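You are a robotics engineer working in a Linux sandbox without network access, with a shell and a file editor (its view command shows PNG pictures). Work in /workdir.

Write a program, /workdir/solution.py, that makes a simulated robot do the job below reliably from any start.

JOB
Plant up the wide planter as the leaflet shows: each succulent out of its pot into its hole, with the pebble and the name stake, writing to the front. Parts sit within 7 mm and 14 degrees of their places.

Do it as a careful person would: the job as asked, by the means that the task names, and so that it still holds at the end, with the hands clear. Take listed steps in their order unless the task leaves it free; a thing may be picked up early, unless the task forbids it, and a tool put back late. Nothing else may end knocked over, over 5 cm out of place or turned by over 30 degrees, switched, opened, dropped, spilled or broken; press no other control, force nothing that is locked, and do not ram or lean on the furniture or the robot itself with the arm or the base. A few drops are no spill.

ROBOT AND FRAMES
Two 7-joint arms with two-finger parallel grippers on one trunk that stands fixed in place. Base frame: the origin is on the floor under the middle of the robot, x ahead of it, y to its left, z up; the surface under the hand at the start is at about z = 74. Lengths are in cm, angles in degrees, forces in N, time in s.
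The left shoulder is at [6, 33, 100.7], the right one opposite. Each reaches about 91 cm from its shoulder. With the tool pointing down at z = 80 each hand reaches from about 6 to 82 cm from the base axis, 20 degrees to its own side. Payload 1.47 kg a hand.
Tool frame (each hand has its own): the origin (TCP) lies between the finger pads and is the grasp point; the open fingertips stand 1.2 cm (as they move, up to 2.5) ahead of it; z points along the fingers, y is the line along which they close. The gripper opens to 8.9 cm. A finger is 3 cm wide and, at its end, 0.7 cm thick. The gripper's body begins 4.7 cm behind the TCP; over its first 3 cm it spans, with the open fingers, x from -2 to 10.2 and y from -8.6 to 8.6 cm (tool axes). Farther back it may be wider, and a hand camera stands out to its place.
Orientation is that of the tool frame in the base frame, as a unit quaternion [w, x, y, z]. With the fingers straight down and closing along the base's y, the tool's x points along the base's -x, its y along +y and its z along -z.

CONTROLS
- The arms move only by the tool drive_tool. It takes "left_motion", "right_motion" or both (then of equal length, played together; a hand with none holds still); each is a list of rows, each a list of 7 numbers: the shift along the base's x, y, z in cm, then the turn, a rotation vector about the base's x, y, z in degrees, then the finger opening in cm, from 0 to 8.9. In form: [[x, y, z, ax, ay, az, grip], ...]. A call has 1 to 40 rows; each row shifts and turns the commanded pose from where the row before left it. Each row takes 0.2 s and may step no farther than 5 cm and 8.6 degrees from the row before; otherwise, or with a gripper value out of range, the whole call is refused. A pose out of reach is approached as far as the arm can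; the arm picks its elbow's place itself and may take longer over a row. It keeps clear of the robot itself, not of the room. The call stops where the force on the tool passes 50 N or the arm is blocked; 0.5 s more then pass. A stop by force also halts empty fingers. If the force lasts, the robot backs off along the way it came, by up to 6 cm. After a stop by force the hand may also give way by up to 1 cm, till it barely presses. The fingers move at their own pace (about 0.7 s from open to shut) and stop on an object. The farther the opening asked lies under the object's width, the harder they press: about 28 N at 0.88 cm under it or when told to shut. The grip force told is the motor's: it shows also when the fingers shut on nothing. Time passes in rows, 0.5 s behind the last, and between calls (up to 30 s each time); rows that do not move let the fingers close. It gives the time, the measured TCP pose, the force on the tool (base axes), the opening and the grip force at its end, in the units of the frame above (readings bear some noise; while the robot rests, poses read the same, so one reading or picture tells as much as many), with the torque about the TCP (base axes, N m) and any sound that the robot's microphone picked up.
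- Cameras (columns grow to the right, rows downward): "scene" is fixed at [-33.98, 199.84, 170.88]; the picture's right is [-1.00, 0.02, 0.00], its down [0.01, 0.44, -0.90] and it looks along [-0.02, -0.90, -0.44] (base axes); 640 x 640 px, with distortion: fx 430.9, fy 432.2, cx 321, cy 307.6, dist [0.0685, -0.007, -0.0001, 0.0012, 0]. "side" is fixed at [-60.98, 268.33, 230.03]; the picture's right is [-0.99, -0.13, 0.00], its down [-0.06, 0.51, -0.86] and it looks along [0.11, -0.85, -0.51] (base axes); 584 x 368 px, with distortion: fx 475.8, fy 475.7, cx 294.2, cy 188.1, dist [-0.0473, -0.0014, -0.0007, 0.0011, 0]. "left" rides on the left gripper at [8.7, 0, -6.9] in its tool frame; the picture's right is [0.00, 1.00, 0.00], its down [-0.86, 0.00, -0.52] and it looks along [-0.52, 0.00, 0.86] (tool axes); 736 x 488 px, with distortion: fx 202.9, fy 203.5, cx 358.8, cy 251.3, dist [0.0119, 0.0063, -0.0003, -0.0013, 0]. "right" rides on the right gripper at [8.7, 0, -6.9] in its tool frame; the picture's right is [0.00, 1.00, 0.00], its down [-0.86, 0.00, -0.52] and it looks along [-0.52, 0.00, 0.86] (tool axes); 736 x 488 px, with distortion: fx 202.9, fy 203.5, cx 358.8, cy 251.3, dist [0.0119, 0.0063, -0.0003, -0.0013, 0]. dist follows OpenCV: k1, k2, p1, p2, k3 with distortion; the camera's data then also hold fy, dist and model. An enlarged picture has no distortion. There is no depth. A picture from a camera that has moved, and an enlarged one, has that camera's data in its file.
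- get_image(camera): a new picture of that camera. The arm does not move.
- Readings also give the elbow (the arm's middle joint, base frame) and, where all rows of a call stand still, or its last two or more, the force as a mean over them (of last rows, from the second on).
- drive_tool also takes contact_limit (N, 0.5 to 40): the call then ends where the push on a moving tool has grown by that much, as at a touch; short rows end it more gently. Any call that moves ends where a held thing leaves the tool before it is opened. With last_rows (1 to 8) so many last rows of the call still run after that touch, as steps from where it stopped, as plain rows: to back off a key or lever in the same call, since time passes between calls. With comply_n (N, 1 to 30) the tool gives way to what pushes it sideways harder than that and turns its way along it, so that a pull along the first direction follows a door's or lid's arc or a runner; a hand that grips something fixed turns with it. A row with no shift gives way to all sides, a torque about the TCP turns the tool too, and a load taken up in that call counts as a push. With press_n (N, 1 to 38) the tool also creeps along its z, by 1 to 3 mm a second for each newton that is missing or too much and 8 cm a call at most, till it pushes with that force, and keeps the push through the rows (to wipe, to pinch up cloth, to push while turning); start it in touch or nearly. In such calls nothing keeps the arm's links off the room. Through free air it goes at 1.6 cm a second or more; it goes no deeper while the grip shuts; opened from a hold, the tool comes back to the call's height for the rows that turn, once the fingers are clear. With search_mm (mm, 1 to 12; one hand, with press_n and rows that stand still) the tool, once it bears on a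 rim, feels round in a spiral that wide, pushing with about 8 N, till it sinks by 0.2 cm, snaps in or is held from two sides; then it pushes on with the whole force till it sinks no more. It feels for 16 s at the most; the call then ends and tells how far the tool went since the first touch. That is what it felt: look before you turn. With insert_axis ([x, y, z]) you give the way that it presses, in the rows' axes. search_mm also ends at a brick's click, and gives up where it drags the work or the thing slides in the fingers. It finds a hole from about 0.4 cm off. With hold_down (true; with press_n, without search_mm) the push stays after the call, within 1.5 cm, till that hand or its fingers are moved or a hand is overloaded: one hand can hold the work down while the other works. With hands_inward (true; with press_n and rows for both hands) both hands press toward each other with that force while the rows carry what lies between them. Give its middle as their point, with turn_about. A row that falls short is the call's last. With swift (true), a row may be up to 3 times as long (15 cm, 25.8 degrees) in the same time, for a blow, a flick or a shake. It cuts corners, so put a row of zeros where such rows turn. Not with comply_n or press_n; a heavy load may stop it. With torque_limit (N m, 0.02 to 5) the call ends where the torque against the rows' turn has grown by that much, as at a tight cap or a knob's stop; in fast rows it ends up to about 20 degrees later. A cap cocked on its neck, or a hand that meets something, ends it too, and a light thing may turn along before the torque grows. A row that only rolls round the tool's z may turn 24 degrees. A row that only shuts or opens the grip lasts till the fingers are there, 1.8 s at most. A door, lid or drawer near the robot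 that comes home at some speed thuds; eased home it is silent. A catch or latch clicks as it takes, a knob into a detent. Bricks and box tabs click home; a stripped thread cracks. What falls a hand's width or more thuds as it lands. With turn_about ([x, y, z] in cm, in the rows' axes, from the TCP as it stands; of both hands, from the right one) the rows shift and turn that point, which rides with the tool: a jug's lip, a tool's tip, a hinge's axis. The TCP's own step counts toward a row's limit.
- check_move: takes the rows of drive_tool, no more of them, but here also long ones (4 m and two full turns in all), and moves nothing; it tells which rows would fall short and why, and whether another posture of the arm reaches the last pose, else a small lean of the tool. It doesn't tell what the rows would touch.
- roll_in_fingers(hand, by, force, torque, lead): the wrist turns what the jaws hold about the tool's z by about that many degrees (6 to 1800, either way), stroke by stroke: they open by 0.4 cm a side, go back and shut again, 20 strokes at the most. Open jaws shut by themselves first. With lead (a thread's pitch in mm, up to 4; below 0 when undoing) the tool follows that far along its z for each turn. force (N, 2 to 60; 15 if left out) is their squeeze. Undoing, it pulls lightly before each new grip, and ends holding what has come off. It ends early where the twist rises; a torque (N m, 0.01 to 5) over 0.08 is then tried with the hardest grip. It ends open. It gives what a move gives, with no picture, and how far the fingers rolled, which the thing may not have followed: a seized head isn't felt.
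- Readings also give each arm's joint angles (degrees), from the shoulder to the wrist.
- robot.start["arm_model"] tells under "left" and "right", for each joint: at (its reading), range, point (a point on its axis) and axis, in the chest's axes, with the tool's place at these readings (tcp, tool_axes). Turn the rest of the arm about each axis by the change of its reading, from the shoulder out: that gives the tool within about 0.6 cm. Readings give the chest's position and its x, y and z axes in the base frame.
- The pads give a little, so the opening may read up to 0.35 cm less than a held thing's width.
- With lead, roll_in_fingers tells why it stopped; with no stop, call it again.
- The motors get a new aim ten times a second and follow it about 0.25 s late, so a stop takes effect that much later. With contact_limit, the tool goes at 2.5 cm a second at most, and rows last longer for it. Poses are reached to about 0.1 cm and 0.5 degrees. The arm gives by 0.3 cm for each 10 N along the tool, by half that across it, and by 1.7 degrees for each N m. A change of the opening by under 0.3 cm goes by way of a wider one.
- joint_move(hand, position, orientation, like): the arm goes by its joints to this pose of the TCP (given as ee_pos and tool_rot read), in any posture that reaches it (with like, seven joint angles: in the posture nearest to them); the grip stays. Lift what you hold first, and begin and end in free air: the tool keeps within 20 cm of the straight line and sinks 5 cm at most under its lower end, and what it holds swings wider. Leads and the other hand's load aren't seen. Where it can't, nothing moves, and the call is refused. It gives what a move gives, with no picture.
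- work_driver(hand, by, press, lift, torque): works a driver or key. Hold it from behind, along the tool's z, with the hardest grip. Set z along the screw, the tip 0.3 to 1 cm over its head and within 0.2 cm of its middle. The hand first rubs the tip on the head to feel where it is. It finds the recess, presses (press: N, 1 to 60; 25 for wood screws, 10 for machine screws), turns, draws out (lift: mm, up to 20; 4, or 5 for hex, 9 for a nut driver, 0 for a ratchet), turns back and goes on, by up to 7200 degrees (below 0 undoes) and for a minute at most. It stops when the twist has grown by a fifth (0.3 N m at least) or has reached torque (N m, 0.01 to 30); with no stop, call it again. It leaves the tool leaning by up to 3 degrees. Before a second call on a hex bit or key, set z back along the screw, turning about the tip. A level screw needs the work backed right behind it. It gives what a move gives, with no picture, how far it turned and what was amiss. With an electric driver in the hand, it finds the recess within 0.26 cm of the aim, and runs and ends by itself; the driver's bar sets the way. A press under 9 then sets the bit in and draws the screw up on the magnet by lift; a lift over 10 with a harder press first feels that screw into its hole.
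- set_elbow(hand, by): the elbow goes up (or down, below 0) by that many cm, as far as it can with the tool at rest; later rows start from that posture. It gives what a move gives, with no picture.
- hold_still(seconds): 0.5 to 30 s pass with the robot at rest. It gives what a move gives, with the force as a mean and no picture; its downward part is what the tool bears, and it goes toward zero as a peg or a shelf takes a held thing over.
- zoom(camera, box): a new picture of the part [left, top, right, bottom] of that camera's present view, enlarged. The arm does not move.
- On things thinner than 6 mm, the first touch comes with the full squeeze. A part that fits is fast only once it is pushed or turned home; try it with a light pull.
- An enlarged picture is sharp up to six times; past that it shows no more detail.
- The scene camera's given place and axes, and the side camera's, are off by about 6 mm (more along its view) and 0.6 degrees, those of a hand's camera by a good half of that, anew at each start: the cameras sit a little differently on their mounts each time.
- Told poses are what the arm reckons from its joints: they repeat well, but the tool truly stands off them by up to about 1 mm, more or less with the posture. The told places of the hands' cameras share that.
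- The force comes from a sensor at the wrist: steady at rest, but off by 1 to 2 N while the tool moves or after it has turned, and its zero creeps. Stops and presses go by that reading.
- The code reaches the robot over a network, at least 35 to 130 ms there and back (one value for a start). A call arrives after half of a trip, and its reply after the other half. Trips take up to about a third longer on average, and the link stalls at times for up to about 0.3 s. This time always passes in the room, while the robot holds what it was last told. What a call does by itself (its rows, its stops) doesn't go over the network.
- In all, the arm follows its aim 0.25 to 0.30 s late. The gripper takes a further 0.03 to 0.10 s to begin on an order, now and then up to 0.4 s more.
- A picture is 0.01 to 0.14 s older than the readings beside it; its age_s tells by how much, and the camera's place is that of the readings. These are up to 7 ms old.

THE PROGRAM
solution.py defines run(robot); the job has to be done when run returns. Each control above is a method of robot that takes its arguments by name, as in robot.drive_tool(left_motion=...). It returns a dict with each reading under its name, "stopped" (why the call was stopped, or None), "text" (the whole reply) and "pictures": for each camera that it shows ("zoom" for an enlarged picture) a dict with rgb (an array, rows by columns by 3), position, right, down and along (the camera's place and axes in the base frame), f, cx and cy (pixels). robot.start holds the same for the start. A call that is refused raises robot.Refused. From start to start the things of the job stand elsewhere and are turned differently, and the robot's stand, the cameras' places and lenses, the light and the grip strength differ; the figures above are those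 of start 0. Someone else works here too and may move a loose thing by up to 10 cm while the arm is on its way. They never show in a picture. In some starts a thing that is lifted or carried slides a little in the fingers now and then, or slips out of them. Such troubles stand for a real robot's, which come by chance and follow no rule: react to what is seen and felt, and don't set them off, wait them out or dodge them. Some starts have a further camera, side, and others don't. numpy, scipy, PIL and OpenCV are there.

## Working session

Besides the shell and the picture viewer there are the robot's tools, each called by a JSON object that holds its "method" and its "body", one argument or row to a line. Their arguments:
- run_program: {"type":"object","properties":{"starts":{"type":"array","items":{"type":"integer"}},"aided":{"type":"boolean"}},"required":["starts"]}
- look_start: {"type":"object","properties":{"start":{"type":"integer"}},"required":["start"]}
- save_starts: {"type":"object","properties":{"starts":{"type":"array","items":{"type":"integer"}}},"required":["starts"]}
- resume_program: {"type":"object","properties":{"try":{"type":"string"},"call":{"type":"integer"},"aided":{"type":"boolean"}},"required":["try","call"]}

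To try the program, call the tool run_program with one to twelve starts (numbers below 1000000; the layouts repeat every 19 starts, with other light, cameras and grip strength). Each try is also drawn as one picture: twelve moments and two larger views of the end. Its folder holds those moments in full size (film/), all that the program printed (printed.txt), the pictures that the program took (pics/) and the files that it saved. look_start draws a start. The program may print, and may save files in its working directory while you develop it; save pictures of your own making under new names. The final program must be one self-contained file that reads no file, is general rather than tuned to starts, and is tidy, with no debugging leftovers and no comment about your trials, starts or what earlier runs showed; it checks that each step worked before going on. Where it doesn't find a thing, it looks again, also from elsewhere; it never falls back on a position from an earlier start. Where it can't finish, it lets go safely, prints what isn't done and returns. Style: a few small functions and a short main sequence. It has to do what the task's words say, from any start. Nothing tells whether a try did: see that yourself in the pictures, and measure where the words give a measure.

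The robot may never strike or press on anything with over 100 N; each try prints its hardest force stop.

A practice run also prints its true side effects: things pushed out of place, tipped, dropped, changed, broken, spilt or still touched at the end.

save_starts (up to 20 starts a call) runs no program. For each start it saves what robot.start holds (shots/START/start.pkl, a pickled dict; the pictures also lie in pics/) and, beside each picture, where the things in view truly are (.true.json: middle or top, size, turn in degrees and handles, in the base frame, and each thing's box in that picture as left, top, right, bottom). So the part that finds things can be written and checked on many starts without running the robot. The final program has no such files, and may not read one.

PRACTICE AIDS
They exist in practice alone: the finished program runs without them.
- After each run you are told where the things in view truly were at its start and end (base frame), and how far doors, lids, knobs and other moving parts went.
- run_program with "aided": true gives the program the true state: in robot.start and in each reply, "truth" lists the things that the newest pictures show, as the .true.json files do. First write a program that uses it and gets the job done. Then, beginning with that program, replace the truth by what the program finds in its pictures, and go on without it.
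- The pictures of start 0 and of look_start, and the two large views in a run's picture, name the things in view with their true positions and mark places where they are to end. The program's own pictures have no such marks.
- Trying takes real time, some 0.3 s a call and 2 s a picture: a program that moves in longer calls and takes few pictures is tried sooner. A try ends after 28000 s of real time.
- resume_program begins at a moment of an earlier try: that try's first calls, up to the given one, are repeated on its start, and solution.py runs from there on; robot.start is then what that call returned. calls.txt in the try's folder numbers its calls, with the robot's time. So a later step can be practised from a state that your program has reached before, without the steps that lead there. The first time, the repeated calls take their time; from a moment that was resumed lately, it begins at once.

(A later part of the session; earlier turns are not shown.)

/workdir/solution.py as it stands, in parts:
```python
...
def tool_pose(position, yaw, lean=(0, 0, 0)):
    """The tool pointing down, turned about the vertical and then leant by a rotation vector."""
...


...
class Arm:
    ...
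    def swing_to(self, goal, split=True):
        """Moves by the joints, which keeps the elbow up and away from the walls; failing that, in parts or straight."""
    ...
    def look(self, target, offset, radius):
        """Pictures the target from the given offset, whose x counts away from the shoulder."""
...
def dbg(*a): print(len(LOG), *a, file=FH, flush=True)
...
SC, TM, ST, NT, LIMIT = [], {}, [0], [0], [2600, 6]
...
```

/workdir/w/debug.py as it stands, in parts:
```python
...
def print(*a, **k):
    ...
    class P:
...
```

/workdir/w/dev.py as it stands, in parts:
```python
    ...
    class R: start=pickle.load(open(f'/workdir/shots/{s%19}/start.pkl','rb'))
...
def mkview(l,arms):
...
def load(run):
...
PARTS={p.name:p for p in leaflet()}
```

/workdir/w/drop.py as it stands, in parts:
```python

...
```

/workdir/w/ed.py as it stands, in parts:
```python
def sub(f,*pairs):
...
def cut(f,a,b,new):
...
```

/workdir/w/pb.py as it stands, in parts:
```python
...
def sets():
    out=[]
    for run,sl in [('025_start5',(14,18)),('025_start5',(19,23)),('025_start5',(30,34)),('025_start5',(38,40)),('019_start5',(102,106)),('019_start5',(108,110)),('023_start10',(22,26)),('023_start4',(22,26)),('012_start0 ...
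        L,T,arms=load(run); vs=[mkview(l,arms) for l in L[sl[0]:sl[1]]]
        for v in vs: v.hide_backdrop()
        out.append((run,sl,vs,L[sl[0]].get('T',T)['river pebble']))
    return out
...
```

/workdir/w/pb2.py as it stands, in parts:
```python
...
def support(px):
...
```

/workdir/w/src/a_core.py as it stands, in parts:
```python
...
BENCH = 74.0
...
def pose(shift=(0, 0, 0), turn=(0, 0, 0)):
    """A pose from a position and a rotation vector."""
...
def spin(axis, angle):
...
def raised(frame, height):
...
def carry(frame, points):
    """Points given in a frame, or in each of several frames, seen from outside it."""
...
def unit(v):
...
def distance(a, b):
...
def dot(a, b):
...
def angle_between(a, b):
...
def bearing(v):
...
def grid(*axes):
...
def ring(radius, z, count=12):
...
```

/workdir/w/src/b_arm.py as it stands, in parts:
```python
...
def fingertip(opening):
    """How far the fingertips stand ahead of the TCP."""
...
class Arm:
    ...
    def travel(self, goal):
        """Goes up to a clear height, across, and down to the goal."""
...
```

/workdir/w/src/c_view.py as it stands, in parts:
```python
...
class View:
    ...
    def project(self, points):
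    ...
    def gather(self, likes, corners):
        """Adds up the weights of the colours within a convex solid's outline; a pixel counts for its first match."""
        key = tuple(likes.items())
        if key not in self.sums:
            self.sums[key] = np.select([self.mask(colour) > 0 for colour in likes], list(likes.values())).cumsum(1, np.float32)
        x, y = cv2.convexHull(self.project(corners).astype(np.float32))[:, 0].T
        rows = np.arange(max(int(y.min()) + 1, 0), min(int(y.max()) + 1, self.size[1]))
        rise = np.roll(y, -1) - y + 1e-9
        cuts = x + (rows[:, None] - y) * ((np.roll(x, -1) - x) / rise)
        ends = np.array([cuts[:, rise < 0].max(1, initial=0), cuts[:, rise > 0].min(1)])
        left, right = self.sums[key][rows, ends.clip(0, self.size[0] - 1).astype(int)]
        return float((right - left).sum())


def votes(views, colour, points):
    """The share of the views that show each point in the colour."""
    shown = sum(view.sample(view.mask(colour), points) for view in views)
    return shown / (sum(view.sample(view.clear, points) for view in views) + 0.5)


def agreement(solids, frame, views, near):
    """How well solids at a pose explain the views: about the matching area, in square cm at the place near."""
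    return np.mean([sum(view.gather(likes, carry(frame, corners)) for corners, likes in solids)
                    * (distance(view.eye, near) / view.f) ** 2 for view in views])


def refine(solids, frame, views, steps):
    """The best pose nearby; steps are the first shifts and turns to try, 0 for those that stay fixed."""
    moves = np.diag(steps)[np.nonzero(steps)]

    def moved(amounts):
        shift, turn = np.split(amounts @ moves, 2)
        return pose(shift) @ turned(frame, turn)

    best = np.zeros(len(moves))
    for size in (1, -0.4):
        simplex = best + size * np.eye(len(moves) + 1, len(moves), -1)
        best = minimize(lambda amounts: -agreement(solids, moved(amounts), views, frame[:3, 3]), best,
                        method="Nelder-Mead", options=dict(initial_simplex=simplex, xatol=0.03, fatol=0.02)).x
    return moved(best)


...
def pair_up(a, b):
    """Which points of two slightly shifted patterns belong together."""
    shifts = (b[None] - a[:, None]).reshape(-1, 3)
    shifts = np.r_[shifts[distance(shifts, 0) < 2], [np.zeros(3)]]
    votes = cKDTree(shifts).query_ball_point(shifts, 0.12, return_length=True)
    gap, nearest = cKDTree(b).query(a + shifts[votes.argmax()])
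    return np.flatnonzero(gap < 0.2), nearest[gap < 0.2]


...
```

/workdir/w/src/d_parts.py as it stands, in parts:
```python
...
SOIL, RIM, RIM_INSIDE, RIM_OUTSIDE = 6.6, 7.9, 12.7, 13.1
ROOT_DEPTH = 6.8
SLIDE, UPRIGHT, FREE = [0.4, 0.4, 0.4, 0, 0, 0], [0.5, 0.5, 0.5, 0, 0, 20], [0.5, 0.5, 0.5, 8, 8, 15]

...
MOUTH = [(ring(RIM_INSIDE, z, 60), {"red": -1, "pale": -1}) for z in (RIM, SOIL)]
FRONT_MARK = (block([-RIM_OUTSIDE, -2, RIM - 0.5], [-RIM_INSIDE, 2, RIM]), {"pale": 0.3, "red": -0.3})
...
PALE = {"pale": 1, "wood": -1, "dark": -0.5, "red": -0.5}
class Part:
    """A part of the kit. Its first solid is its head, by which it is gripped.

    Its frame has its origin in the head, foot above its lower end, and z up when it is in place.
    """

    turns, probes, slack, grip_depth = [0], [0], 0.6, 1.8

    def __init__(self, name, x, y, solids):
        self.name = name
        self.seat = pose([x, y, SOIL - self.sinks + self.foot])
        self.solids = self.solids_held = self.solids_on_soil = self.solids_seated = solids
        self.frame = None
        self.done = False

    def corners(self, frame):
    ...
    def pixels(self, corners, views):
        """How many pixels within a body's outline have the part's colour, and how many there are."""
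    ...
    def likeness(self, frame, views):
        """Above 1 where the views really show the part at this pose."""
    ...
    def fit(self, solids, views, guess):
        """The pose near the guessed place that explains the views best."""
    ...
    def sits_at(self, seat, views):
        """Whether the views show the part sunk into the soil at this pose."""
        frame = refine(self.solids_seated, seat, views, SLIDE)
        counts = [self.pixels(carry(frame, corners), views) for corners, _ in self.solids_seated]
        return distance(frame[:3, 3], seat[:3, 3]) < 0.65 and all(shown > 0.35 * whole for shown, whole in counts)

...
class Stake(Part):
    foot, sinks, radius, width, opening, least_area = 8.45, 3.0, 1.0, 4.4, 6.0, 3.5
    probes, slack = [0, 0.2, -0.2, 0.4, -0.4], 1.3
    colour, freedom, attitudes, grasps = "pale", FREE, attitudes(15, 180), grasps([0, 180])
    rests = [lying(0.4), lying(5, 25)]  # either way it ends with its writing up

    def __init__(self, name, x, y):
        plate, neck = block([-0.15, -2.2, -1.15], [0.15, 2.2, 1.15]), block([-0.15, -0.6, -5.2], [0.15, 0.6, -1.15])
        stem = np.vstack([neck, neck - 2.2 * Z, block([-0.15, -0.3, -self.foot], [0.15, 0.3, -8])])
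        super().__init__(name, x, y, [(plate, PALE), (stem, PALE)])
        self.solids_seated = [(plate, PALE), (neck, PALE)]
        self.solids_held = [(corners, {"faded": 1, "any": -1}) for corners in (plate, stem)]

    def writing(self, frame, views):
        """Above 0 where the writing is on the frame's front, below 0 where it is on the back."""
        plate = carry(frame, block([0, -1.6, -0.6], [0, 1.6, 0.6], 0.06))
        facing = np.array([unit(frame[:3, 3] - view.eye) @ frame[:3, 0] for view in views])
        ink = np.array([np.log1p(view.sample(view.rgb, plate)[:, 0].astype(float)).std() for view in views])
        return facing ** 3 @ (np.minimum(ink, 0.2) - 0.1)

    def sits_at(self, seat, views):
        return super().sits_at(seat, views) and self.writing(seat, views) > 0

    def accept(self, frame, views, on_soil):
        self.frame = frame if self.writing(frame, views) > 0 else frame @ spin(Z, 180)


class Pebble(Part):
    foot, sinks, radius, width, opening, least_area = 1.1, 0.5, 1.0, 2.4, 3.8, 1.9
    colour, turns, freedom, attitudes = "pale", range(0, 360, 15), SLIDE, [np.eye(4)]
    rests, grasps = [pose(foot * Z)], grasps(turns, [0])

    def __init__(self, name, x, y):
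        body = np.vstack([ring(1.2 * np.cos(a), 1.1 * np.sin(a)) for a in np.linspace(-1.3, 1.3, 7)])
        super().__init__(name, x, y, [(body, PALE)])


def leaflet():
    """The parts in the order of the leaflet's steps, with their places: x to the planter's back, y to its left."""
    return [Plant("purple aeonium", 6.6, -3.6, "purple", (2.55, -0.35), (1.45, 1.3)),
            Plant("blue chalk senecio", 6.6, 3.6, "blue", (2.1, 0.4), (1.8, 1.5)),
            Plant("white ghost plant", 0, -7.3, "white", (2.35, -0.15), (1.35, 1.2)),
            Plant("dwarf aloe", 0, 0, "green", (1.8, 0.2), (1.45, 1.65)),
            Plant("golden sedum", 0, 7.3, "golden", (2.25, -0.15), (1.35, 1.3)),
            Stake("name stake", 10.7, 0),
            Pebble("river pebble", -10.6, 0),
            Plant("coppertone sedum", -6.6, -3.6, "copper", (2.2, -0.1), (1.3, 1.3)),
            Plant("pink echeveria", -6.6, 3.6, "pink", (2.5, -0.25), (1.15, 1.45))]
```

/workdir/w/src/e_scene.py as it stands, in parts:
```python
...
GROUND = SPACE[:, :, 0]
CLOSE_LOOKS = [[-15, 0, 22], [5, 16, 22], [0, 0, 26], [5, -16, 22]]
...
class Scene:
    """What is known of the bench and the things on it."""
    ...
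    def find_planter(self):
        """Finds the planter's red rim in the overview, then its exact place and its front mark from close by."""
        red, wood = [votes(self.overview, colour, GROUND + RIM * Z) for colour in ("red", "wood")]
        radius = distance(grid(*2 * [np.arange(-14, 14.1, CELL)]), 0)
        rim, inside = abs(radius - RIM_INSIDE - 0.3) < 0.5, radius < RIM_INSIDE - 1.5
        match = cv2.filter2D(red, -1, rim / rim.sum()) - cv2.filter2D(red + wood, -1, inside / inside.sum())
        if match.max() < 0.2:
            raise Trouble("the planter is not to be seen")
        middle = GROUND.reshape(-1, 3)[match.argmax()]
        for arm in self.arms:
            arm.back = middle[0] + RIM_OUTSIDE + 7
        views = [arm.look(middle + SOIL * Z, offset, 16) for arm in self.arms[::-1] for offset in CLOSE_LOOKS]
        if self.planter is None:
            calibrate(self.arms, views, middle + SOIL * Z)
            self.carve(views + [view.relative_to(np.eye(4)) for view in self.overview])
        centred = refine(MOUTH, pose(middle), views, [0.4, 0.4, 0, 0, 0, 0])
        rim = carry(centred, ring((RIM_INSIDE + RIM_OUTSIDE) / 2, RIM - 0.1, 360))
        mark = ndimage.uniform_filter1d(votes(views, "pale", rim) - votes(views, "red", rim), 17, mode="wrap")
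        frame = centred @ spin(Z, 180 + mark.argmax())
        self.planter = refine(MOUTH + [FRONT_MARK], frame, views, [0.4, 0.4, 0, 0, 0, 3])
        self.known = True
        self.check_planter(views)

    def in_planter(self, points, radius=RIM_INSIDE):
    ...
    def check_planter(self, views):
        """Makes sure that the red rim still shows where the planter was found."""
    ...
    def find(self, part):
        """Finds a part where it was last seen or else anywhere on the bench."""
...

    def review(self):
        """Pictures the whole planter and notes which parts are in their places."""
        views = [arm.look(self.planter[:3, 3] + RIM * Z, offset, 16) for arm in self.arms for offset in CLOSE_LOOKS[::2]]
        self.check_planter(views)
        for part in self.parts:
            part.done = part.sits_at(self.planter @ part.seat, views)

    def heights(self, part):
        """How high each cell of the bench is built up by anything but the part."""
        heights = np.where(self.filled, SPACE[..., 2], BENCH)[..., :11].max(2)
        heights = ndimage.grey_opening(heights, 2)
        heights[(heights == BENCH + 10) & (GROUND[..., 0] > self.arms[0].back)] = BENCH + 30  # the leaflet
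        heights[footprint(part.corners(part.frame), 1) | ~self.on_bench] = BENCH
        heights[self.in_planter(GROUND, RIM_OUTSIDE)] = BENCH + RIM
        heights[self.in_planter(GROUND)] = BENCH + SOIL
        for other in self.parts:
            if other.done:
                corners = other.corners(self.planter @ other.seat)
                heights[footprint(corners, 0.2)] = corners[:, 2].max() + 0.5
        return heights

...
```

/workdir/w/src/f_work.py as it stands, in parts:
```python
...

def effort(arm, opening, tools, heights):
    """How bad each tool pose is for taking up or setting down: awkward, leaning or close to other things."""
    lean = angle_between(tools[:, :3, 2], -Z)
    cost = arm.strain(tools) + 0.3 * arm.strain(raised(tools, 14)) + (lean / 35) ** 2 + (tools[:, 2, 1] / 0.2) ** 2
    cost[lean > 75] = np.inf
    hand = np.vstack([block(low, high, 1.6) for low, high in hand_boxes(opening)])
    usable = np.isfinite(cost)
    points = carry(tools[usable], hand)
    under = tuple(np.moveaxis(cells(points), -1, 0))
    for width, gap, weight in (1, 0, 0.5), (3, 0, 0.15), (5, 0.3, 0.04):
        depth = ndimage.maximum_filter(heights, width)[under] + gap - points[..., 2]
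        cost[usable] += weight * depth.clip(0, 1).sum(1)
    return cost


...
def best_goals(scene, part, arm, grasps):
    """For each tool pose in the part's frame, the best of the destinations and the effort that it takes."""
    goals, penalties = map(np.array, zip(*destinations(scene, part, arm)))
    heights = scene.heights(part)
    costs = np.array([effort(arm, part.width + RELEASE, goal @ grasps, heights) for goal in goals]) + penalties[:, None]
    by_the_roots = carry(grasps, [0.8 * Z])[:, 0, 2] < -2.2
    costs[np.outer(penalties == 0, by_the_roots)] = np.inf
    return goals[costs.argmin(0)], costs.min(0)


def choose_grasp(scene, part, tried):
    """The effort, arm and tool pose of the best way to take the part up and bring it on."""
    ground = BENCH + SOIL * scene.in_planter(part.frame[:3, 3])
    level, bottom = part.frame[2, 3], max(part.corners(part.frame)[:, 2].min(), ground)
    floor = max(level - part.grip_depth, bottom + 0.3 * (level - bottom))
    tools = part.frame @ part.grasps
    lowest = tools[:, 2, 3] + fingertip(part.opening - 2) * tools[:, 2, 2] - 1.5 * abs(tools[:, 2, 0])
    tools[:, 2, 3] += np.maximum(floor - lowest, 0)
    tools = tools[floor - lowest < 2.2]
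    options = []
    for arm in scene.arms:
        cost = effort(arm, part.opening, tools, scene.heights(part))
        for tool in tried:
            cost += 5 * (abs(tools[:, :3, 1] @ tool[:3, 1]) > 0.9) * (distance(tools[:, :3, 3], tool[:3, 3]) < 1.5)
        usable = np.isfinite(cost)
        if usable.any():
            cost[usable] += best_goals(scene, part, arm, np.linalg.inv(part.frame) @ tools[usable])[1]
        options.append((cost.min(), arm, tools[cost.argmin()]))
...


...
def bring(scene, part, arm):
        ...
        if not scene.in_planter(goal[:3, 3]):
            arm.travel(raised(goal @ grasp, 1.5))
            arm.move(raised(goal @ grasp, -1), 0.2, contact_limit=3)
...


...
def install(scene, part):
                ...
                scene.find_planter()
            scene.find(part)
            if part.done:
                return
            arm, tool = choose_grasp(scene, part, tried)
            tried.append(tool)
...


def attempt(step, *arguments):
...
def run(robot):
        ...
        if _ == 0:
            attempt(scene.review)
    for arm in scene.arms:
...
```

View /tmp/m.png

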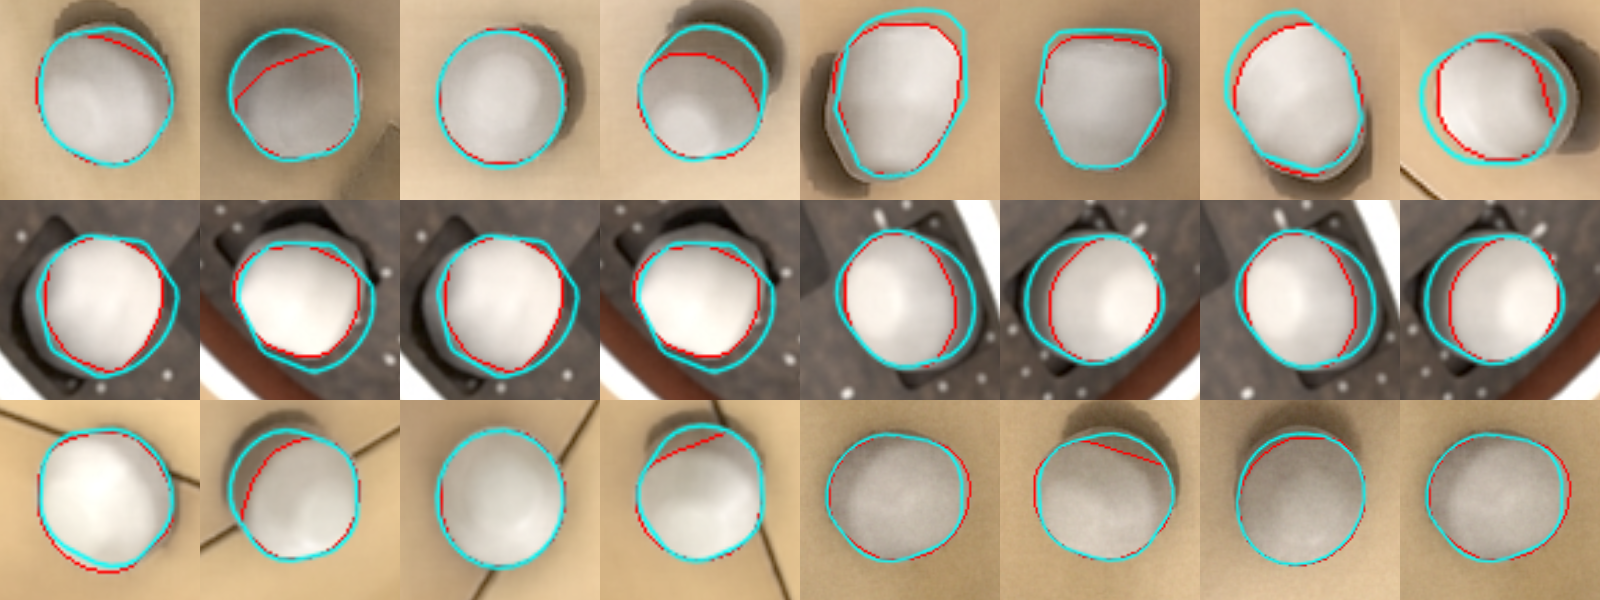

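```bash
cd /workdir/w; cat > pb4.py <<'E'
from pb import *
S=sets(); P=PARTS['river pebble']
def body(p): return np.vstack([ring(r,z,24) for r,z in p])
def prof(x): return [(x[0],-1.1),(x[1],x[2]),(1.2,x[3]),(x[4],x[5]),(x[6],1.1)]
AT=[(0,0)]+[(t,y) for t in (81,119) for y in range(0,360,10)]+[(180,0)]
def edges(v):
    g=cv2.GaussianBlur(np.log(v.rgb+8.0),(0,0),0.8); g=np.dstack([g.mean(2),2*(g[...,0]-g[...,2])])
    gy,gx=np.gradient(g,axis=(0,1)); G=np.stack([gx,gy],-1); n=np.sqrt((G**2).sum((2,3),keepdims=True)); return G/(n+0.03)
SH=grid(range(-7,8),range(-7,8)).reshape(-1,1,2)
def score(v,pts):
    if not hasattr(v,'E'): v.E=edges(v)
    h=cv2.convexHull(v.project(pts).astype(np.float32))[:,0]; h=np.r_[h,h[:1]]
    s=np.r_[0,distance(h[1:],h[:-1]).cumsum()]; u=np.linspace(0,s[-1],81); p=np.c_[np.interp(u,s,h[:,0]),np.interp(u,s,h[:,1])]
    n=unit(np.diff(p,axis=0))[:,::-1]*[1,-1]; q=np.clip(((p[1:]+p[:-1])/2).round().astype(int)+SH,0,v.size-1)
    return np.linalg.norm((v.E[q[...,1],q[...,0]]*n[:,None]).sum(-1),axis=-1).mean(1).max()
C=[refine(P.solids,pose(t['centre']),vs,SLIDE)[:3,3] for run,sl,vs,t in S]
def sc(B,k,t,y): return np.mean([score(v,carry(pose(C[k],y*Z)@spin(Y,t),B)) for v in S[k][2]])
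def scores(B,k): return np.array([sc(B,k,t,y) for t,y in AT])
x=np.array([0.85,1.05,-0.9,0.05,0.7,0.95,0.45])
for it in range(2):
    B=body(prof(x)); best={k:AT[1+scores(B,k)[1:37].argmax()] if S[k][3]['tilt'] else (0,0) for k in (0,2,3,5,9,10)}
    x=minimize(lambda x:-sum(sc(body(prof(x)),k,*a)*(3 if k==2 else 1) for k,a in best.items()),x,method='Nelder-Mead',options=dict(initial_simplex=x+0.12*(-1)**it*np.eye(8,7,-1),xatol=0.01,fatol=0.002,maxfev=200)).x; print(x,best)
B=body(prof(x))
for k,(run,sl,vs,t) in enumerate(S):
    s=scores(B,k); o=np.argsort(-s)
    print(run,sl,t['tilt'],'up %.3f'%s[0],[(AT[i],round(float(s[i]),3)) for i in o[:5]])
E
time python pb4.py
```

```text
[ 0.81  1.18 -0.77  0.18  0.7   0.9   0.28] {0: (0, 0), 2: (81, 320), 3: (81, 120), 5: (0, 0), 9: (0, 0), 10: (0, 0)}
[ 0.81  1.18 -0.79  0.16  0.69  0.91  0.2 ] {0: (0, 0), 2: (81, 310), 3: (81, 120), 5: (0, 0), 9: (0, 0), 10: (0, 0)}
025_start5 (14, 18) 0 up 0.861 [((0, 0), 0.861), ((180, 0), 0.852), ((81, 270), 0.804), ((81, 90), 0.802), ((81, 110), 0.802)]
025_start5 (19, 23) 0 up 0.858 [((0, 0), 0.858), ((180, 0), 0.849), ((81, 120), 0.806), ((81, 110), 0.805), ((81, 270), 0.799)]
025_start5 (30, 34) 81 up 0.852 [((81, 310), 0.891), ((81, 320), 0.884), ((0, 0), 0.852), ((81, 300), 0.849), ((81, 330), 0.84)]
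025_start5 (38, 40) 81 up 0.891 [((81, 120), 0.915), ((81, 110), 0.909), ((0, 0), 0.891), ((180, 0), 0.889), ((81, 0), 0.886)]
019_start5 (102, 106) 0 up 0.845 [((0, 0), 0.845), ((180, 0), 0.836), ((81, 210), 0.815), ((81, 230), 0.813), ((81, 220), 0.811)]
019_start5 (108, 110) 0 up 0.882 [((0, 0), 0.882), ((119, 270), 0.869), ((119, 280), 0.86), ((180, 0), 0.859), ((119, 290), 0.856)]
023_start10 (22, 26) 119 up 0.682 [((119, 250), 0.712), ((119, 240), 0.705), ((119, 260), 0.704), ((119, 150), 0.701), ((81, 10), 0.699)]
023_start4 (22, 26) 119 up 0.691 [((119, 120), 0.711), ((81, 240), 0.706), ((119, 130), 0.703), ((81, 230), 0.701), ((119, 110), 0.699)]
012_start0 (80, 84) 0 up 0.846 [((0, 0), 0.846), ((180, 0), 0.841), ((81, 230), 0.817), ((81, 220), 0.817), ((81, 250), 0.817)]
012_start0 (103, 107) 0 up 0.861 [((0, 0), 0.861), ((180, 0), 0.861), ((81, 50), 0.817), ((81, 60), 0.816), ((81, 40), 0.815)]
012_start0 (111, 115) 0 up 0.859 [((0, 0), 0.859), ((180, 0), 0.855), ((119, 20), 0.808), ((81, 70), 0.807), ((81, 60), 0.807)]
007_start0 (46, 49) 0 up 0.847 [((0, 0), 0.847), ((180, 0), 0.833), ((119, 0), 0.78), ((81, 200), 0.773), ((119, 350), 0.773)]
007_start1 (46, 49) 0 up 0.827 [((0, 0), 0.827), ((180, 0), 0.805), ((81, 250), 0.776), ((81, 260), 0.768), ((81, 220), 0.765)]
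008_start2 (46, 49) 0 up 0.832 [((0, 0), 0.832), ((180, 0), 0.806), ((119, 10), 0.773), ((81, 260), 0.773), ((81, 220), 0.77)]
007_start4 (46, 49) 0 up 0.825 [((0, 0), 0.825), ((180, 0), 0.801), ((81, 250), 0.778), ((119, 0), 0.775), ((119, 350), 0.773)]
005_start5 (49, 52) 0 up 0.851 [((0, 0), 0.851), ((180, 0), 0.831), ((119, 20), 0.772), ((119, 60), 0.768), ((81, 200), 0.768)]
007_start7 (46, 49) 0 up 0.837 [((0, 0), 0.837), ((180, 0), 0.817), ((81, 250), 0.774), ((81, 260), 0.773), ((81, 320), 0.772)]
007_start8 (46, 49) 0 up 0.832 [((0, 0), 0.832), ((180, 0), 0.816), ((81, 240), 0.774), ((81, 230), 0.77), ((81, 220), 0.77)]
005_start9 (49, 52) 0 up 0.853 [((0, 0), 0.853), ((180, 0), 0.832), ((81, 240), 0.792), ((81, 210), 0.791), ((81, 230), 0.786)]
008_start10 (46, 49) 0 up 0.819 [((0, 0), 0.819), ((180, 0), 0.792), ((81, 240), 0.772), ((81, 220), 0.766), ((119, 0), 0.764)]
007_start11 (46, 49) 0 up 0.824 [((0, 0), 0.824), ((180, 0), 0.797), ((81, 250), 0.765), ((81, 220), 0.763), ((81, 0), 0.763)]
007_start12 (46, 49) 0 up 0.833 [((0, 0), 0.833), ((180, 0), 0.81), ((119, 10), 0.772), ((81, 240), 0.772), ((81, 250), 0.771)]
007_start13 (46, 49) 0 up 0.814 [((0, 0), 0.814), ((81, 210), 0.771), ((119, 130), 0.77), ((119, 230), 0.77), ((119, 240), 0.767)]
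008_start14 (46, 49) 0 up 0.827 [((0, 0), 0.827), ((180, 0), 0.806), ((81, 240), 0.778), ((81, 250), 0.776), ((81, 220), 0.773)]
008_start16 (46, 49) 0 up 0.825 [((0, 0), 0.825), ((180, 0), 0.815), ((81, 260), 0.77), ((119, 10), 0.77), ((119, 0), 0.763)]
008_start18 (46, 49) 0 up 0.820 [((0, 0), 0.82), ((180, 0), 0.805), ((81, 240), 0.768), ((81, 250), 0.766), ((81, 230), 0.765)]
real	0m37.266s
user	0m35.604s
sys	0m1.968s
```

```bash
cd /workdir/w; cat > pb5.py <<'E'
from pb import *
S=sets(); P=PARTS['river pebble']
def body(p): return np.vstack([ring(r,z,24) for r,z in p])
AT=[(0,0)]+[(t,y) for t in (81,119) for y in range(0,360,10)]
def contrast(self,corners,w,sat):
    if not hasattr(self,'sh'): self.sh=cv2.GaussianBlur(np.log(self.rgb+8.0),(0,0),0.7).astype(np.float32)
    hull=cv2.convexHull(self.project(corners).astype(np.float32))[:,0]
    middle=(hull.min(0)+hull.max(0))/2
    sides=np.roll(hull,1,0)-hull; nrm=sides[:,::-1]*[1,-1]; rays=ring(1,0,60)[:,:2]
    r=1/(rays@nrm.T/dot(nrm,hull-middle)).max(1)[:,None]
    shifts=grid(range(-7,8),range(-7,8)).reshape(-1,1,2)+middle
    a,b=[cv2.remap(self.sh,(shifts+rays*(r+k)).astype(np.float32),None,cv2.INTER_LINEAR) for k in (-w,w)]
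    d=a-b; c=np.hypot(d.mean(2),2*(d[...,0]-d[...,2])); return (c/(c+sat)).mean(1).max()
C=[refine(P.solids,pose(t['centre']),vs,SLIDE)[:3,3] for run,sl,vs,t in S]
for pr in [(0.8,-1.1),(1.08,-0.85),(1.2,0.1),(0.72,0.92),(0.2,1.1)],[(0.8,-1.1),(1.15,-0.8),(1.22,0.15),(0.7,0.91),(0.2,1.1)]:
  for w,sat in (1,0.06),(1,0.15),(0.6,0.06):
    B=body(pr); out=[]
    for k,(run,sl,vs,t) in enumerate(S[:14]):
        s=np.array([np.mean([contrast(v,carry(pose(C[k],y*Z)@spin(Y,tl),B),w,sat) for v in vs]) for tl,y in AT])
        out.append('%d:%+.0f%s'%(t['tilt'],1000*(s[0]-s[1:].max()),AT[s.argmax()] if s.argmax() else ''))
    print(w,sat,*out)
E
time python pb5.py
```

```text
1 0.06 0:+19 0:+12 81:-27(81, 320) 81:-21(81, 110) 0:+14 0:+5 119:-23(119, 160) 119:-10(119, 120) 0:+7 0:+11 0:+21 0:+21 0:+27 0:+32
1 0.15 0:+25 0:+22 81:-42(81, 320) 81:-34(81, 110) 0:+21 0:+5 119:-26(119, 250) 119:-22(119, 120) 0:+11 0:+18 0:+28 0:+20 0:+34 0:+39
0.6 0.06 0:+24 0:+21 81:-43(81, 320) 81:-31(81, 110) 0:+22 0:+6 119:-27(119, 250) 119:-20(119, 120) 0:+11 0:+20 0:+27 0:+20 0:+35 0:+42
1 0.06 0:+29 0:+26 81:-32(81, 310) 81:-15(81, 110) 0:+15 0:+7 119:-21(119, 250) 119:-6(81, 230) 0:+13 0:+21 0:+27 0:+42 0:+31 0:+39
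1 0.15 0:+44 0:+40 81:-48(81, 310) 81:-26(81, 110) 0:+24 0:+12 119:-27(119, 250) 119:-17(119, 120) 0:+20 0:+36 0:+42 0:+61 0:+43 0:+56
0.6 0.06 0:+46 0:+41 81:-47(81, 310) 81:-25(81, 110) 0:+27 0:+10 119:-26(119, 250) 119:-13(119, 120) 0:+20 0:+34 0:+42 0:+62 0:+44 0:+57
real	0m50.017s
user	0m49.196s
sys	0m1.111s
```

```bash
cd /workdir/w; cat ed.py; cat > e1.py <<'E'
from ed import *
sub('c_view.py','''        return float((right - left).sum())
''','''        return float((right - left).sum())

    def contrast(self, corners):
        """How well a small convex body's outline follows an edge in the picture, give or take a few pixels."""
        hull = cv2.convexHull(self.project(corners).astype(np.float32))[:, 0]
        middle, rays = (hull.min(0) + hull.max(0)) / 2, ring(1, 0, 60)[:, :2]
        normals = (np.roll(hull, 1, 0) - hull)[:, ::-1] * [1, -1]
        radii = 1 / (rays @ normals.T / dot(normals, hull - middle)).max(1, keepdims=True)
        middles = middle + grid(range(-7, 8), range(-7, 8)).reshape(-1, 1, 2)
        inside, outside = [cv2.remap(self.rgb, np.float32(middles + rays * (radii + k)), None, cv2.INTER_LINEAR)
                           for k in (-1.2, 1.2)]
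        step = np.log((inside + 8.0) / (outside + 8.0))
        step = np.hypot(step.mean(2), 2 * (step[..., 0] - step[..., 2]))
        return (step / (step + 0.15)).mean(1).max()
''','''    votes = cKDTree(shifts).query_ball_point(shifts, 0.12, return_length=True)
    gap, nearest = cKDTree(b).query(a + shifts[votes.argmax()])''','''    support = cKDTree(shifts).query_ball_point(shifts, 0.12, return_length=True)
    gap, nearest = cKDTree(b).query(a + shifts[support.argmax()])''')
cut('d_parts.py','class Pebble(Part):','def leaflet():','''class Pebble(Part):
    foot, sinks, radius, width, opening, least_area = 1.1, 0.5, 1.0, 2.4, 3.4, 1.9
    colour, turns, freedom, attitudes, play = "pale", range(0, 360, 15), SLIDE, [np.eye(4)], 0.55
    rests = [pose(foot * Z)]
    grasps = np.vstack([grasps([0, 180])] + [grasps(range(0, 360, 15), [0]) @ pose(x * X) for x in (-0.5, 0.5)])

    def __init__(self, name, x, y):
        profile = [(0.8, -1.1), (1.15, -0.8), (1.22, 0.15), (0.7, 0.91), (0.2, 1.1)]
        super().__init__(name, x, y, [(np.vstack([ring(radius, z, 24) for radius, z in profile]), PALE)])

    def resting(self, frame, views):
        """The pebble on its flat base, on its side or on its pointed top, whichever its outline shows."""
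        frames = [pose(frame[:3, 3], yaw * Z) @ spin(Y, tilt) for tilt in (81, 119) for yaw in range(0, 360, 10)]
        return max([pose(frame[:3, 3]), *frames],
                   key=lambda rest: np.mean([view.contrast(self.corners(rest)) for view in views]) + 0.01 * (rest[2, 2] == 1))

    def sits_at(self, seat, views):
        return super().sits_at(seat, views) and self.resting(seat, views)[2, 2] == 1

    def accept(self, frame, views, on_soil):
        self.frame = self.resting(frame, views)


''')
sub('d_parts.py','turns, probes, slack, grip_depth = [0], [0], 0.6, 1.8','turns, probes, slack, play, grip_depth = [0], [0], 0.6, 0.65, 1.8',
'''        return distance(frame[:3, 3], seat[:3, 3]) < 0.65 and all(shown > 0.35 * whole for shown, whole in counts)''','''        offset = carry(np.linalg.inv(seat), frame[:3, 3]) / self.play
        return distance(offset, 0) < 1 and all(shown > 0.35 * whole for shown, whole in counts)''',
'probes, slack = [0, 0.2, -0.2, 0.4, -0.4], 1.3','probes, slack, play = [0, 0.2, -0.2, 0.4, -0.4], 1.3, [1.1, 0.7, 0.65]')
sub('e_scene.py','heights[self.in_planter(GROUND)] = BENCH + SOIL','heights[self.in_planter(GROUND, RIM_INSIDE - 0.4)] = BENCH + SOIL')
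sub('f_work.py','''    by_the_roots = carry(grasps, [0.8 * Z])[:, 0, 2] < -2.2
    costs[np.outer(penalties == 0, by_the_roots)] = np.inf''','''    into_the_soil = lowest(grasps, part.width) < part.sinks - part.foot - 0.5
    costs[np.outer(penalties == 0, into_the_soil)] = np.inf''',
'''    lowest = tools[:, 2, 3] + fingertip(part.opening - 2) * tools[:, 2, 2] - 1.5 * abs(tools[:, 2, 0])
    tools[:, 2, 3] += np.maximum(floor - lowest, 0)
    tools = tools[floor - lowest < 2.2]''','''    too_low = floor - lowest(tools, part.opening - 2)
    tools[:, 2, 3] += np.maximum(too_low, 0)
    tools = tools[too_low < 2.2]''',
'''def effort(arm''','''def lowest(tools, opening):
    """The height of the fingertips' lowest corner at each tool pose."""
    return tools[:, 2, 3] + fingertip(opening) * tools[:, 2, 2] - 1.5 * abs(tools[:, 2, 0])


def effort(arm''','arm.travel(raised(goal @ grasp, 1.5))','arm.travel(raised(goal @ grasp, 2.5))')
E
python e1.py; cat > pb6.py <<'E'
from pb import *
S=sets(); P=PARTS['river pebble']
for run,sl,vs,t in S:
    t0=time.time(); F=P.fit(P.solids,vs,pose(t['centre'])); R=P.resting(F,vs)
    fr=[pose(F[:3,3], yaw * Z) @ spin(Y, tilt) for tilt in (81, 119) for yaw in range(0, 360, 10)]
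    sc=lambda rest: np.mean([view.contrast(P.corners(rest)) for view in vs])
    print(run,t['tilt'],F[:3,3]-t['centre'],round(angle_between(R[:3,2],Z)),round(bearing(R[:3,2])),'like %.1f'%P.likeness(F,vs),'margin %.3f'%(sc(F)-max(map(sc,fr))),P.sits_at(pose(t['centre']),vs),round(time.time()-t0,1))
L,T,arms=load('019_start5'); vs=[mkview(l,arms) for l in L if l['tag']=='review']
print(T['_planter'][:3,3],bearing(T['_planter'][:3,0]),T['wide planter'])
for d in (0,0),(0.5,0),(0,-0.6),(-1,1):
    F=refine(MOUTH+[FRONT_MARK],pose([*d,0])@T['_planter'],vs,[0.4,0.4,0,0,0,3]); print(F[:3,3],bearing(F[:3,0]))
print([P.sits_at(T['_planter']@P.seat,vs) for P in PARTS.values()])
F=T['_planter']@P.seat; fr=[pose(F[:3,3], yaw * Z) @ spin(Y, tilt) for tilt in (81, 119) for yaw in range(0, 360, 10)];print(sc(F)-max(map(sc,fr)))
E
python pb6.py
```

```text
def sub(f,*pairs):
    p='/workdir/w/'+f; s=open(p).read()
    for a,b in zip(pairs[::2],pairs[1::2]):
        assert a in s,(f,a); s=s.replace(a,b)
    open(p,'w').write(s)
def cut(f,a,b,new):
    p='/workdir/w/'+f; s=open(p).read(); i=s.index(a); j=s.index(b,i) if b else len(s); open(p,'w').write(s[:i]+new+s[j:])Traceback (most recent call last):
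  File "/workdir/w/e1.py", line 2, in <module>
    sub('c_view.py','''        return float((right - left).sum())
    ~~~^^^^^^^^^^^^^^^^^^^^^^^^^^^^^^^^^^^^^^^^^^^^^^^^^^^^^^^^^^
    ''','''        return float((right - left).sum())
    ^^^^^^^^^^^^^^^^^^^^^^^^^^^^^^^^^^^^^^^^^^^^^^^^^
    ...<14 lines>...
        gap, nearest = cKDTree(b).query(a + shifts[votes.argmax()])''','''    support = cKDTree(shifts).query_ball_point(shifts, 0.12, return_length=True)
        ^^^^^^^^^^^^^^^^^^^^^^^^^^^^^^^^^^^^^^^^^^^^^^^^^^^^^^^^^^^^^^^^^^^^^^^^^^^^^^^^^^^^^^^^^^^^^^^^^^^^^^^^^^^^^^^^^^^^^^^^^^^^^^^^^^^^^^^^^^^^^^^^^^
        gap, nearest = cKDTree(b).query(a + shifts[support.argmax()])''')
        ^^^^^^^^^^^^^^^^^^^^^^^^^^^^^^^^^^^^^^^^^^^^^^^^^^^^^^^^^^^^^^^^^
  File "/workdir/w/ed.py", line 2, in sub
    p='/workdir/w/'+f; s=open(p).read()
                         ~~~~^^^
FileNotFoundError: [Errno 2] No such file or directory: '/workdir/w/c_view.py'
Traceback (most recent call last):
  File "/workdir/w/pb6.py", line 4, in <module>
    t0=time.time(); F=P.fit(P.solids,vs,pose(t['centre'])); R=P.resting(F,vs)
                                                              ^^^^^^^^^
AttributeError: 'Pebble' object has no attribute 'resting'
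```

```bash
cd /workdir/w; sed -i "s#p='/workdir/w/'+f#p='/workdir/w/'+('src/' if f[1]=='_' else '')+f#" ed.py; python e1.py; python pb6.py
```

```text
025_start5 0 [-0.03 -0.06  0.06] 0 0 like 1.9 margin 0.043 True 1.9
025_start5 0 [-0.04 -0.06  0.08] 0 0 like 1.9 margin 0.043 True 2.0
025_start5 81 [-0.12  0.05  0.27] 81 -50 like 2.8 margin -0.053 False 1.9
025_start5 81 [ 0.07 -0.1   0.48] 81 120 like 1.8 margin -0.025 False 1.0
019_start5 0 [-0.06 -0.06  0.09] 0 0 like 1.9 margin 0.025 True 1.9
019_start5 0 [ 0.05 -0.07  0.17] 0 0 like 1.6 margin 0.012 True 1.0
023_start10 119 [0.2  0.18 0.35] 119 -110 like 0.0 margin -0.023 False 1.4
023_start4 119 [ 0.01 -0.13  0.35] 119 120 like 0.0 margin -0.016 False 1.4
012_start0 0 [-0.01 -0.02  0.02] 0 0 like 1.9 margin 0.022 True 2.0
012_start0 0 [-0.01  0.02  0.07] 0 0 like 2.3 margin 0.037 True 2.0
012_start0 0 [ 0.02  0.03 -0.01] 0 0 like 2.2 margin 0.045 True 2.0
007_start0 0 [-0.07 -0.05  0.19] 0 0 like 2.4 margin 0.064 True 1.5
007_start1 0 [0.07 0.02 0.07] 0 0 like 2.0 margin 0.045 True 1.6
008_start2 0 [-0.01  0.01  0.07] 0 0 like 2.0 margin 0.059 True 1.5
007_start4 0 [-0.1   0.09  0.19] 0 0 like 2.1 margin 0.048 True 1.5
005_start5 0 [ 0.02 -0.06  0.07] 0 0 like 1.9 margin 0.075 True 2.0
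007_start7 0 [0.03 0.01 0.04] 0 0 like 1.9 margin 0.048 True 1.7
007_start8 0 [0.05 0.03 0.04] 0 0 like 2.2 margin 0.057 True 1.6
005_start9 0 [0.05 0.07 0.03] 0 0 like 2.6 margin 0.065 True 1.7
008_start10 0 [-0.01  0.05  0.19] 0 0 like 1.9 margin 0.038 True 1.6
007_start11 0 [-0.03  0.05  0.07] 0 0 like 1.7 margin 0.048 True 1.5
007_start12 0 [-0.08  0.04  0.09] 0 0 like 2.2 margin 0.054 True 1.4
007_start13 0 [ 0.   -0.1   0.05] 0 0 like 2.4 margin 0.041 True 1.5
008_start14 0 [0.11 0.06 0.07] 0 0 like 2.2 margin 0.048 True 1.5
008_start16 0 [-0.02 -0.02  0.15] 0 0 like 2.2 margin 0.051 True 1.7
008_start18 0 [ 0.03 -0.05  0.03] 0 0 like 2.1 margin 0.047 True 1.6
[59.5   8.46 74.  ] 0.06405077756516073 {'name': 'wide planter', 'centre': [59.5, 8.5, 77.9], 'size': [26.2, 26.2, 7.9], 'yaw': -90.0, 'tilt': 0, 'foot_top_z': [74.0, 81.9]}
[59.57  8.48 74.  ] 0.010997497746804497
[59.58  8.48 74.  ] -0.04810283058515113
[59.57  8.48 74.  ] 0.09629982082237677
[59.57  8.47 74.  ] 0.0913823019345454
[True, True, True, True, True, np.True_, np.True_, True, True]
0.02807139335562059
```

```bash
cd /workdir/w; cat > e1.py <<'E'
from ed import *
sub('d_parts.py','''        self.frame = self.resting(frame, views)
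''','''        """Its underside is in the shade, which makes it seem higher than it is."""
        self.frame = self.resting(frame, views)
        self.frame[2, 3] -= 0.25 - 0.2 * self.frame[2, 2]
''')
cut('e_scene.py','    def review(self):','    def heights(','''    def review(self, parts):
        """Pictures the whole planter, follows it if it was nudged, and notes which of the parts are in their places."""
        views = [arm.look(self.planter[:3, 3] + RIM * Z, offset, 16) for arm in self.arms for offset in CLOSE_LOOKS[::2]]
        self.planter = refine(MOUTH + [FRONT_MARK], self.planter, views, ON_THE_BENCH)
        self.check_planter(views)
        for part in parts:
            part.done = part.sits_at(self.planter @ part.seat, views)

''')
sub('e_scene.py','frame, views, [0.4, 0.4, 0, 0, 0, 3])','frame, views, ON_THE_BENCH)')
sub('d_parts.py','''SLIDE, UPRIGHT, FREE = [0.4, 0.4, 0.4, 0, 0, 0], [0.5, 0.5, 0.5, 0, 0, 20], [0.5, 0.5, 0.5, 8, 8, 15]''','''SLIDE, ON_THE_BENCH = [0.4, 0.4, 0.4, 0, 0, 0], [0.4, 0.4, 0, 0, 0, 3]
UPRIGHT, FREE = [0.5, 0.5, 0.5, 0, 0, 20], [0.5, 0.5, 0.5, 8, 8, 15]''')
sub('f_work.py','''            scene.find(part)
            if part.done:''','''            scene.find(part)
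            if not part.done and scene.in_planter(part.frame[:3, 3]):
                scene.review([part])
            if part.done:''','attempt(scene.review)','attempt(scene.review, scene.parts)')
E
python e1.py; cat > exp4.py <<'E'

LIMIT[:] = 1100, 7
def _run(robot):
    scene = Scene(robot)
    for arm in scene.arms:
        arm.swing_to(tool_pose(arm.tool[:3, 3], 180))
    global DROP
    DROP = {'name': [(-17, -12, [0, 20, 0])], 'rive': [(-19, -10, [0, 35, 0])]}
    for i in (5, 6): attempt(install, scene, scene.parts[i]); dbg(T.get(scene.parts[i].name))
E
sh build.sh; cat drop.py exp4.py >> ../solution.py; cat show.sh
```

```text
 1114 total
cd /workdir; cat runs/$1*/dbg.txt | grep -v "^[0-9]* *stop drive_tool 3 .*touch" | sed -e 's/  */ /g; s/\[ /[/g; s/ \]/]/g; s/np.float64//g; s/\([ [-]\)0\./\1./g' | cut -c1-190
```

{"method": "run_program", "body": {
  "starts": [3],
  "aided": true
}}

```text
start 3: the program crashed; ended at 343 s after 194 calls; force stops 0; side effects: bowl planter is still touched; picture: runs/026_start3/film.png
truly, at the start (base frame, cm): white ghost plant middle [64.5, 41.4, 79.4], turned -94.0 degrees; coppertone sedum middle [70.8, 27.7, 78.2], turned 47.0 degrees; purple aeonium middle [45.1, 38.7, 78.2], turned -23.0 degrees; dwarf aloe middle [54.9, 32.8, 79.8], turned -94.0 degrees; pink echeveria middle [45.5, -26.5, 78.2], turned -127.0 degrees; blue chalk senecio middle [60.9, -36.3, 78.5], turned 134.0 degrees; golden sedum middle [50.0, -35.4, 78.2], turned -144.0 degrees; name stake middle [55.9, -30.2, 79.7], turned -89.0 degrees; river pebble middle [55.5, -23.7, 76.0], turned -89.0 degrees; golden sedum nursery pot middle [55.3, -15.2, 77.8], turned -89.0 degrees; three-pot board middle [59.9, -22.1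, 75.7], turned -89.0 degrees; blue chalk senecio nursery pot middle [64.5, -24.0, 77.8], turned -89.0 degrees; pink echeveria nursery pot middle [64.3, -15.0, 77.8], turned -89.0 degrees; purple aeonium nursery pot middle [55.5, 41.8, 77.8], turned -94.0 degrees
truly, at the end (base frame, cm): white ghost plant middle [64.5, 41.4, 79.4], turned -94.0 degrees; coppertone sedum middle [70.8, 27.7, 78.2], turned 47.0 degrees; purple aeonium middle [45.1, 38.7, 78.2], turned -23.0 degrees; dwarf aloe middle [54.9, 32.8, 79.8], turned -94.0 degrees; pink echeveria middle [45.5, -26.5, 78.2], turned -127.0 degrees; blue chalk senecio middle [60.9, -36.3, 78.5], turned 134.0 degrees; golden sedum middle [50.0, -35.4, 78.2], turned -144.0 degrees; name stake middle [50.2, -4.4, 74.1], turned 82.0 degrees; river pebble middle [55.5, -23.7, 76.0], turned -89.0 degrees; golden sedum nursery pot middle [55.3, -15.2, 77.8], turned -89.0 degrees; pink echeveria nursery pot middle [64.3, -15.0, 77.8], turned -89.0 degrees; wide planter middle [59.5, 8.5, 77.9], turned -90.0 degrees; three-pot board middle [59.9, -22.1, 75.7], turned -89.0 degrees; blue chalk senecio nursery pot middle [64.5, -24.0, 77.8], turned -89.0 degrees; planting leaflet middle [86.8, 2.0, 87.3], turned -90.0 degrees; purple aeonium nursery pot middle [55.5, 41.8, 77.8], turned -94.0 degrees
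: the fingers met something
name stake: the fingers met something
name stake: the fingers met something
name stake: the fingers met something
name stake: the fingers met something
name stake: the fingers met something
name stake: the fingers met something
Traceback (most recent call last):
  File "solution.py", line 1189, in run
    try: _run(P())
         ~~~~^^^^^
  File "solution.py", line 1222, in _run
    for i in (5, 6): attempt(install, scene, scene.parts[i]); dbg(T.get(scene.parts[i].name))
                     ~~~~~~~^^^^^^^^^^^^^^^^^^^^^^^^^^^^^^^^
  File "solution.py", line 1096, in attempt
    step(*arguments)
    ~~~~^^^^^^^^^^^^
  File "solution.py", line 1078, in install
    scene.find(part)
    ~~~~~~~~~~^^^^^^
  File "solution.py", line 858, in find
    if part.frame is not None and self.find_near(part, part.frame[:3, 3]):
                                  ~~~~~~~~~~~~~~^^^^^^^^^^^^^^^^^^^^^^^^^
  File "solution.py", line 1130, in g
    try: r = f(*a, **k)
             ~^^^^^^^^^
  File "solution.py", line 832, in find_near
    views.append(arm.look(point, offset, 13))
                 ~~~~~~~~^^^^^^^^^^^^^^^^^^^
  File "solution.py", line 343, in look
    self.travel(self.viewpoint(target, target + carry(spin(Z, bearing(target - self.shoulder)), offset)))
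    ~~~~~~~~~~~^^^^^^^^^^^^^^^^^^^^^^^^^^^^^^^^^^^^^^^^^^^^^^^^^^^^^^^^^^^^^^^^^^^^^^^^^^^^^^^^^^^^^^^^^^
  File "solution.py", line 297, in travel
    self.rise()
    ~~~~~~~~~^^
  File "solution.py", line 292, in rise
    if not self.is_at(self.aloft(self.tool)) and not self.move(self.aloft(self.tool), 1.5):
                                                     ~~~~~~~~~^^^^^^^^^^^^^^^^^^^^^^^^^^^^
  File "solution.py", line 274, in move
    return self.drive(rows, **options) and self.is_at(goal)
           ~~~~~~~~~~^^^^^^^^^^^^^^^^^
  File "solution.py", line 266, in drive
    if self.read(self.robot.drive_tool(**{self.name + "_motion": motion}, **options))["stopped"]:
                 ~~~~~~~~~~~~~~~~~~~~~^^^^^^^^^^^^^^^^^^^^^^^^^^^^^^^^^^^^^^^^^^^^^^
  File "solution.py", line 1173, in f
    if time.time() - t0 > LIMIT[0] or NT[0] > LIMIT[1]: raise SystemError('abort')
                                                        ^^^^^^^^^^^^^^^^^^^^^^^^^^
SystemError: abort
```

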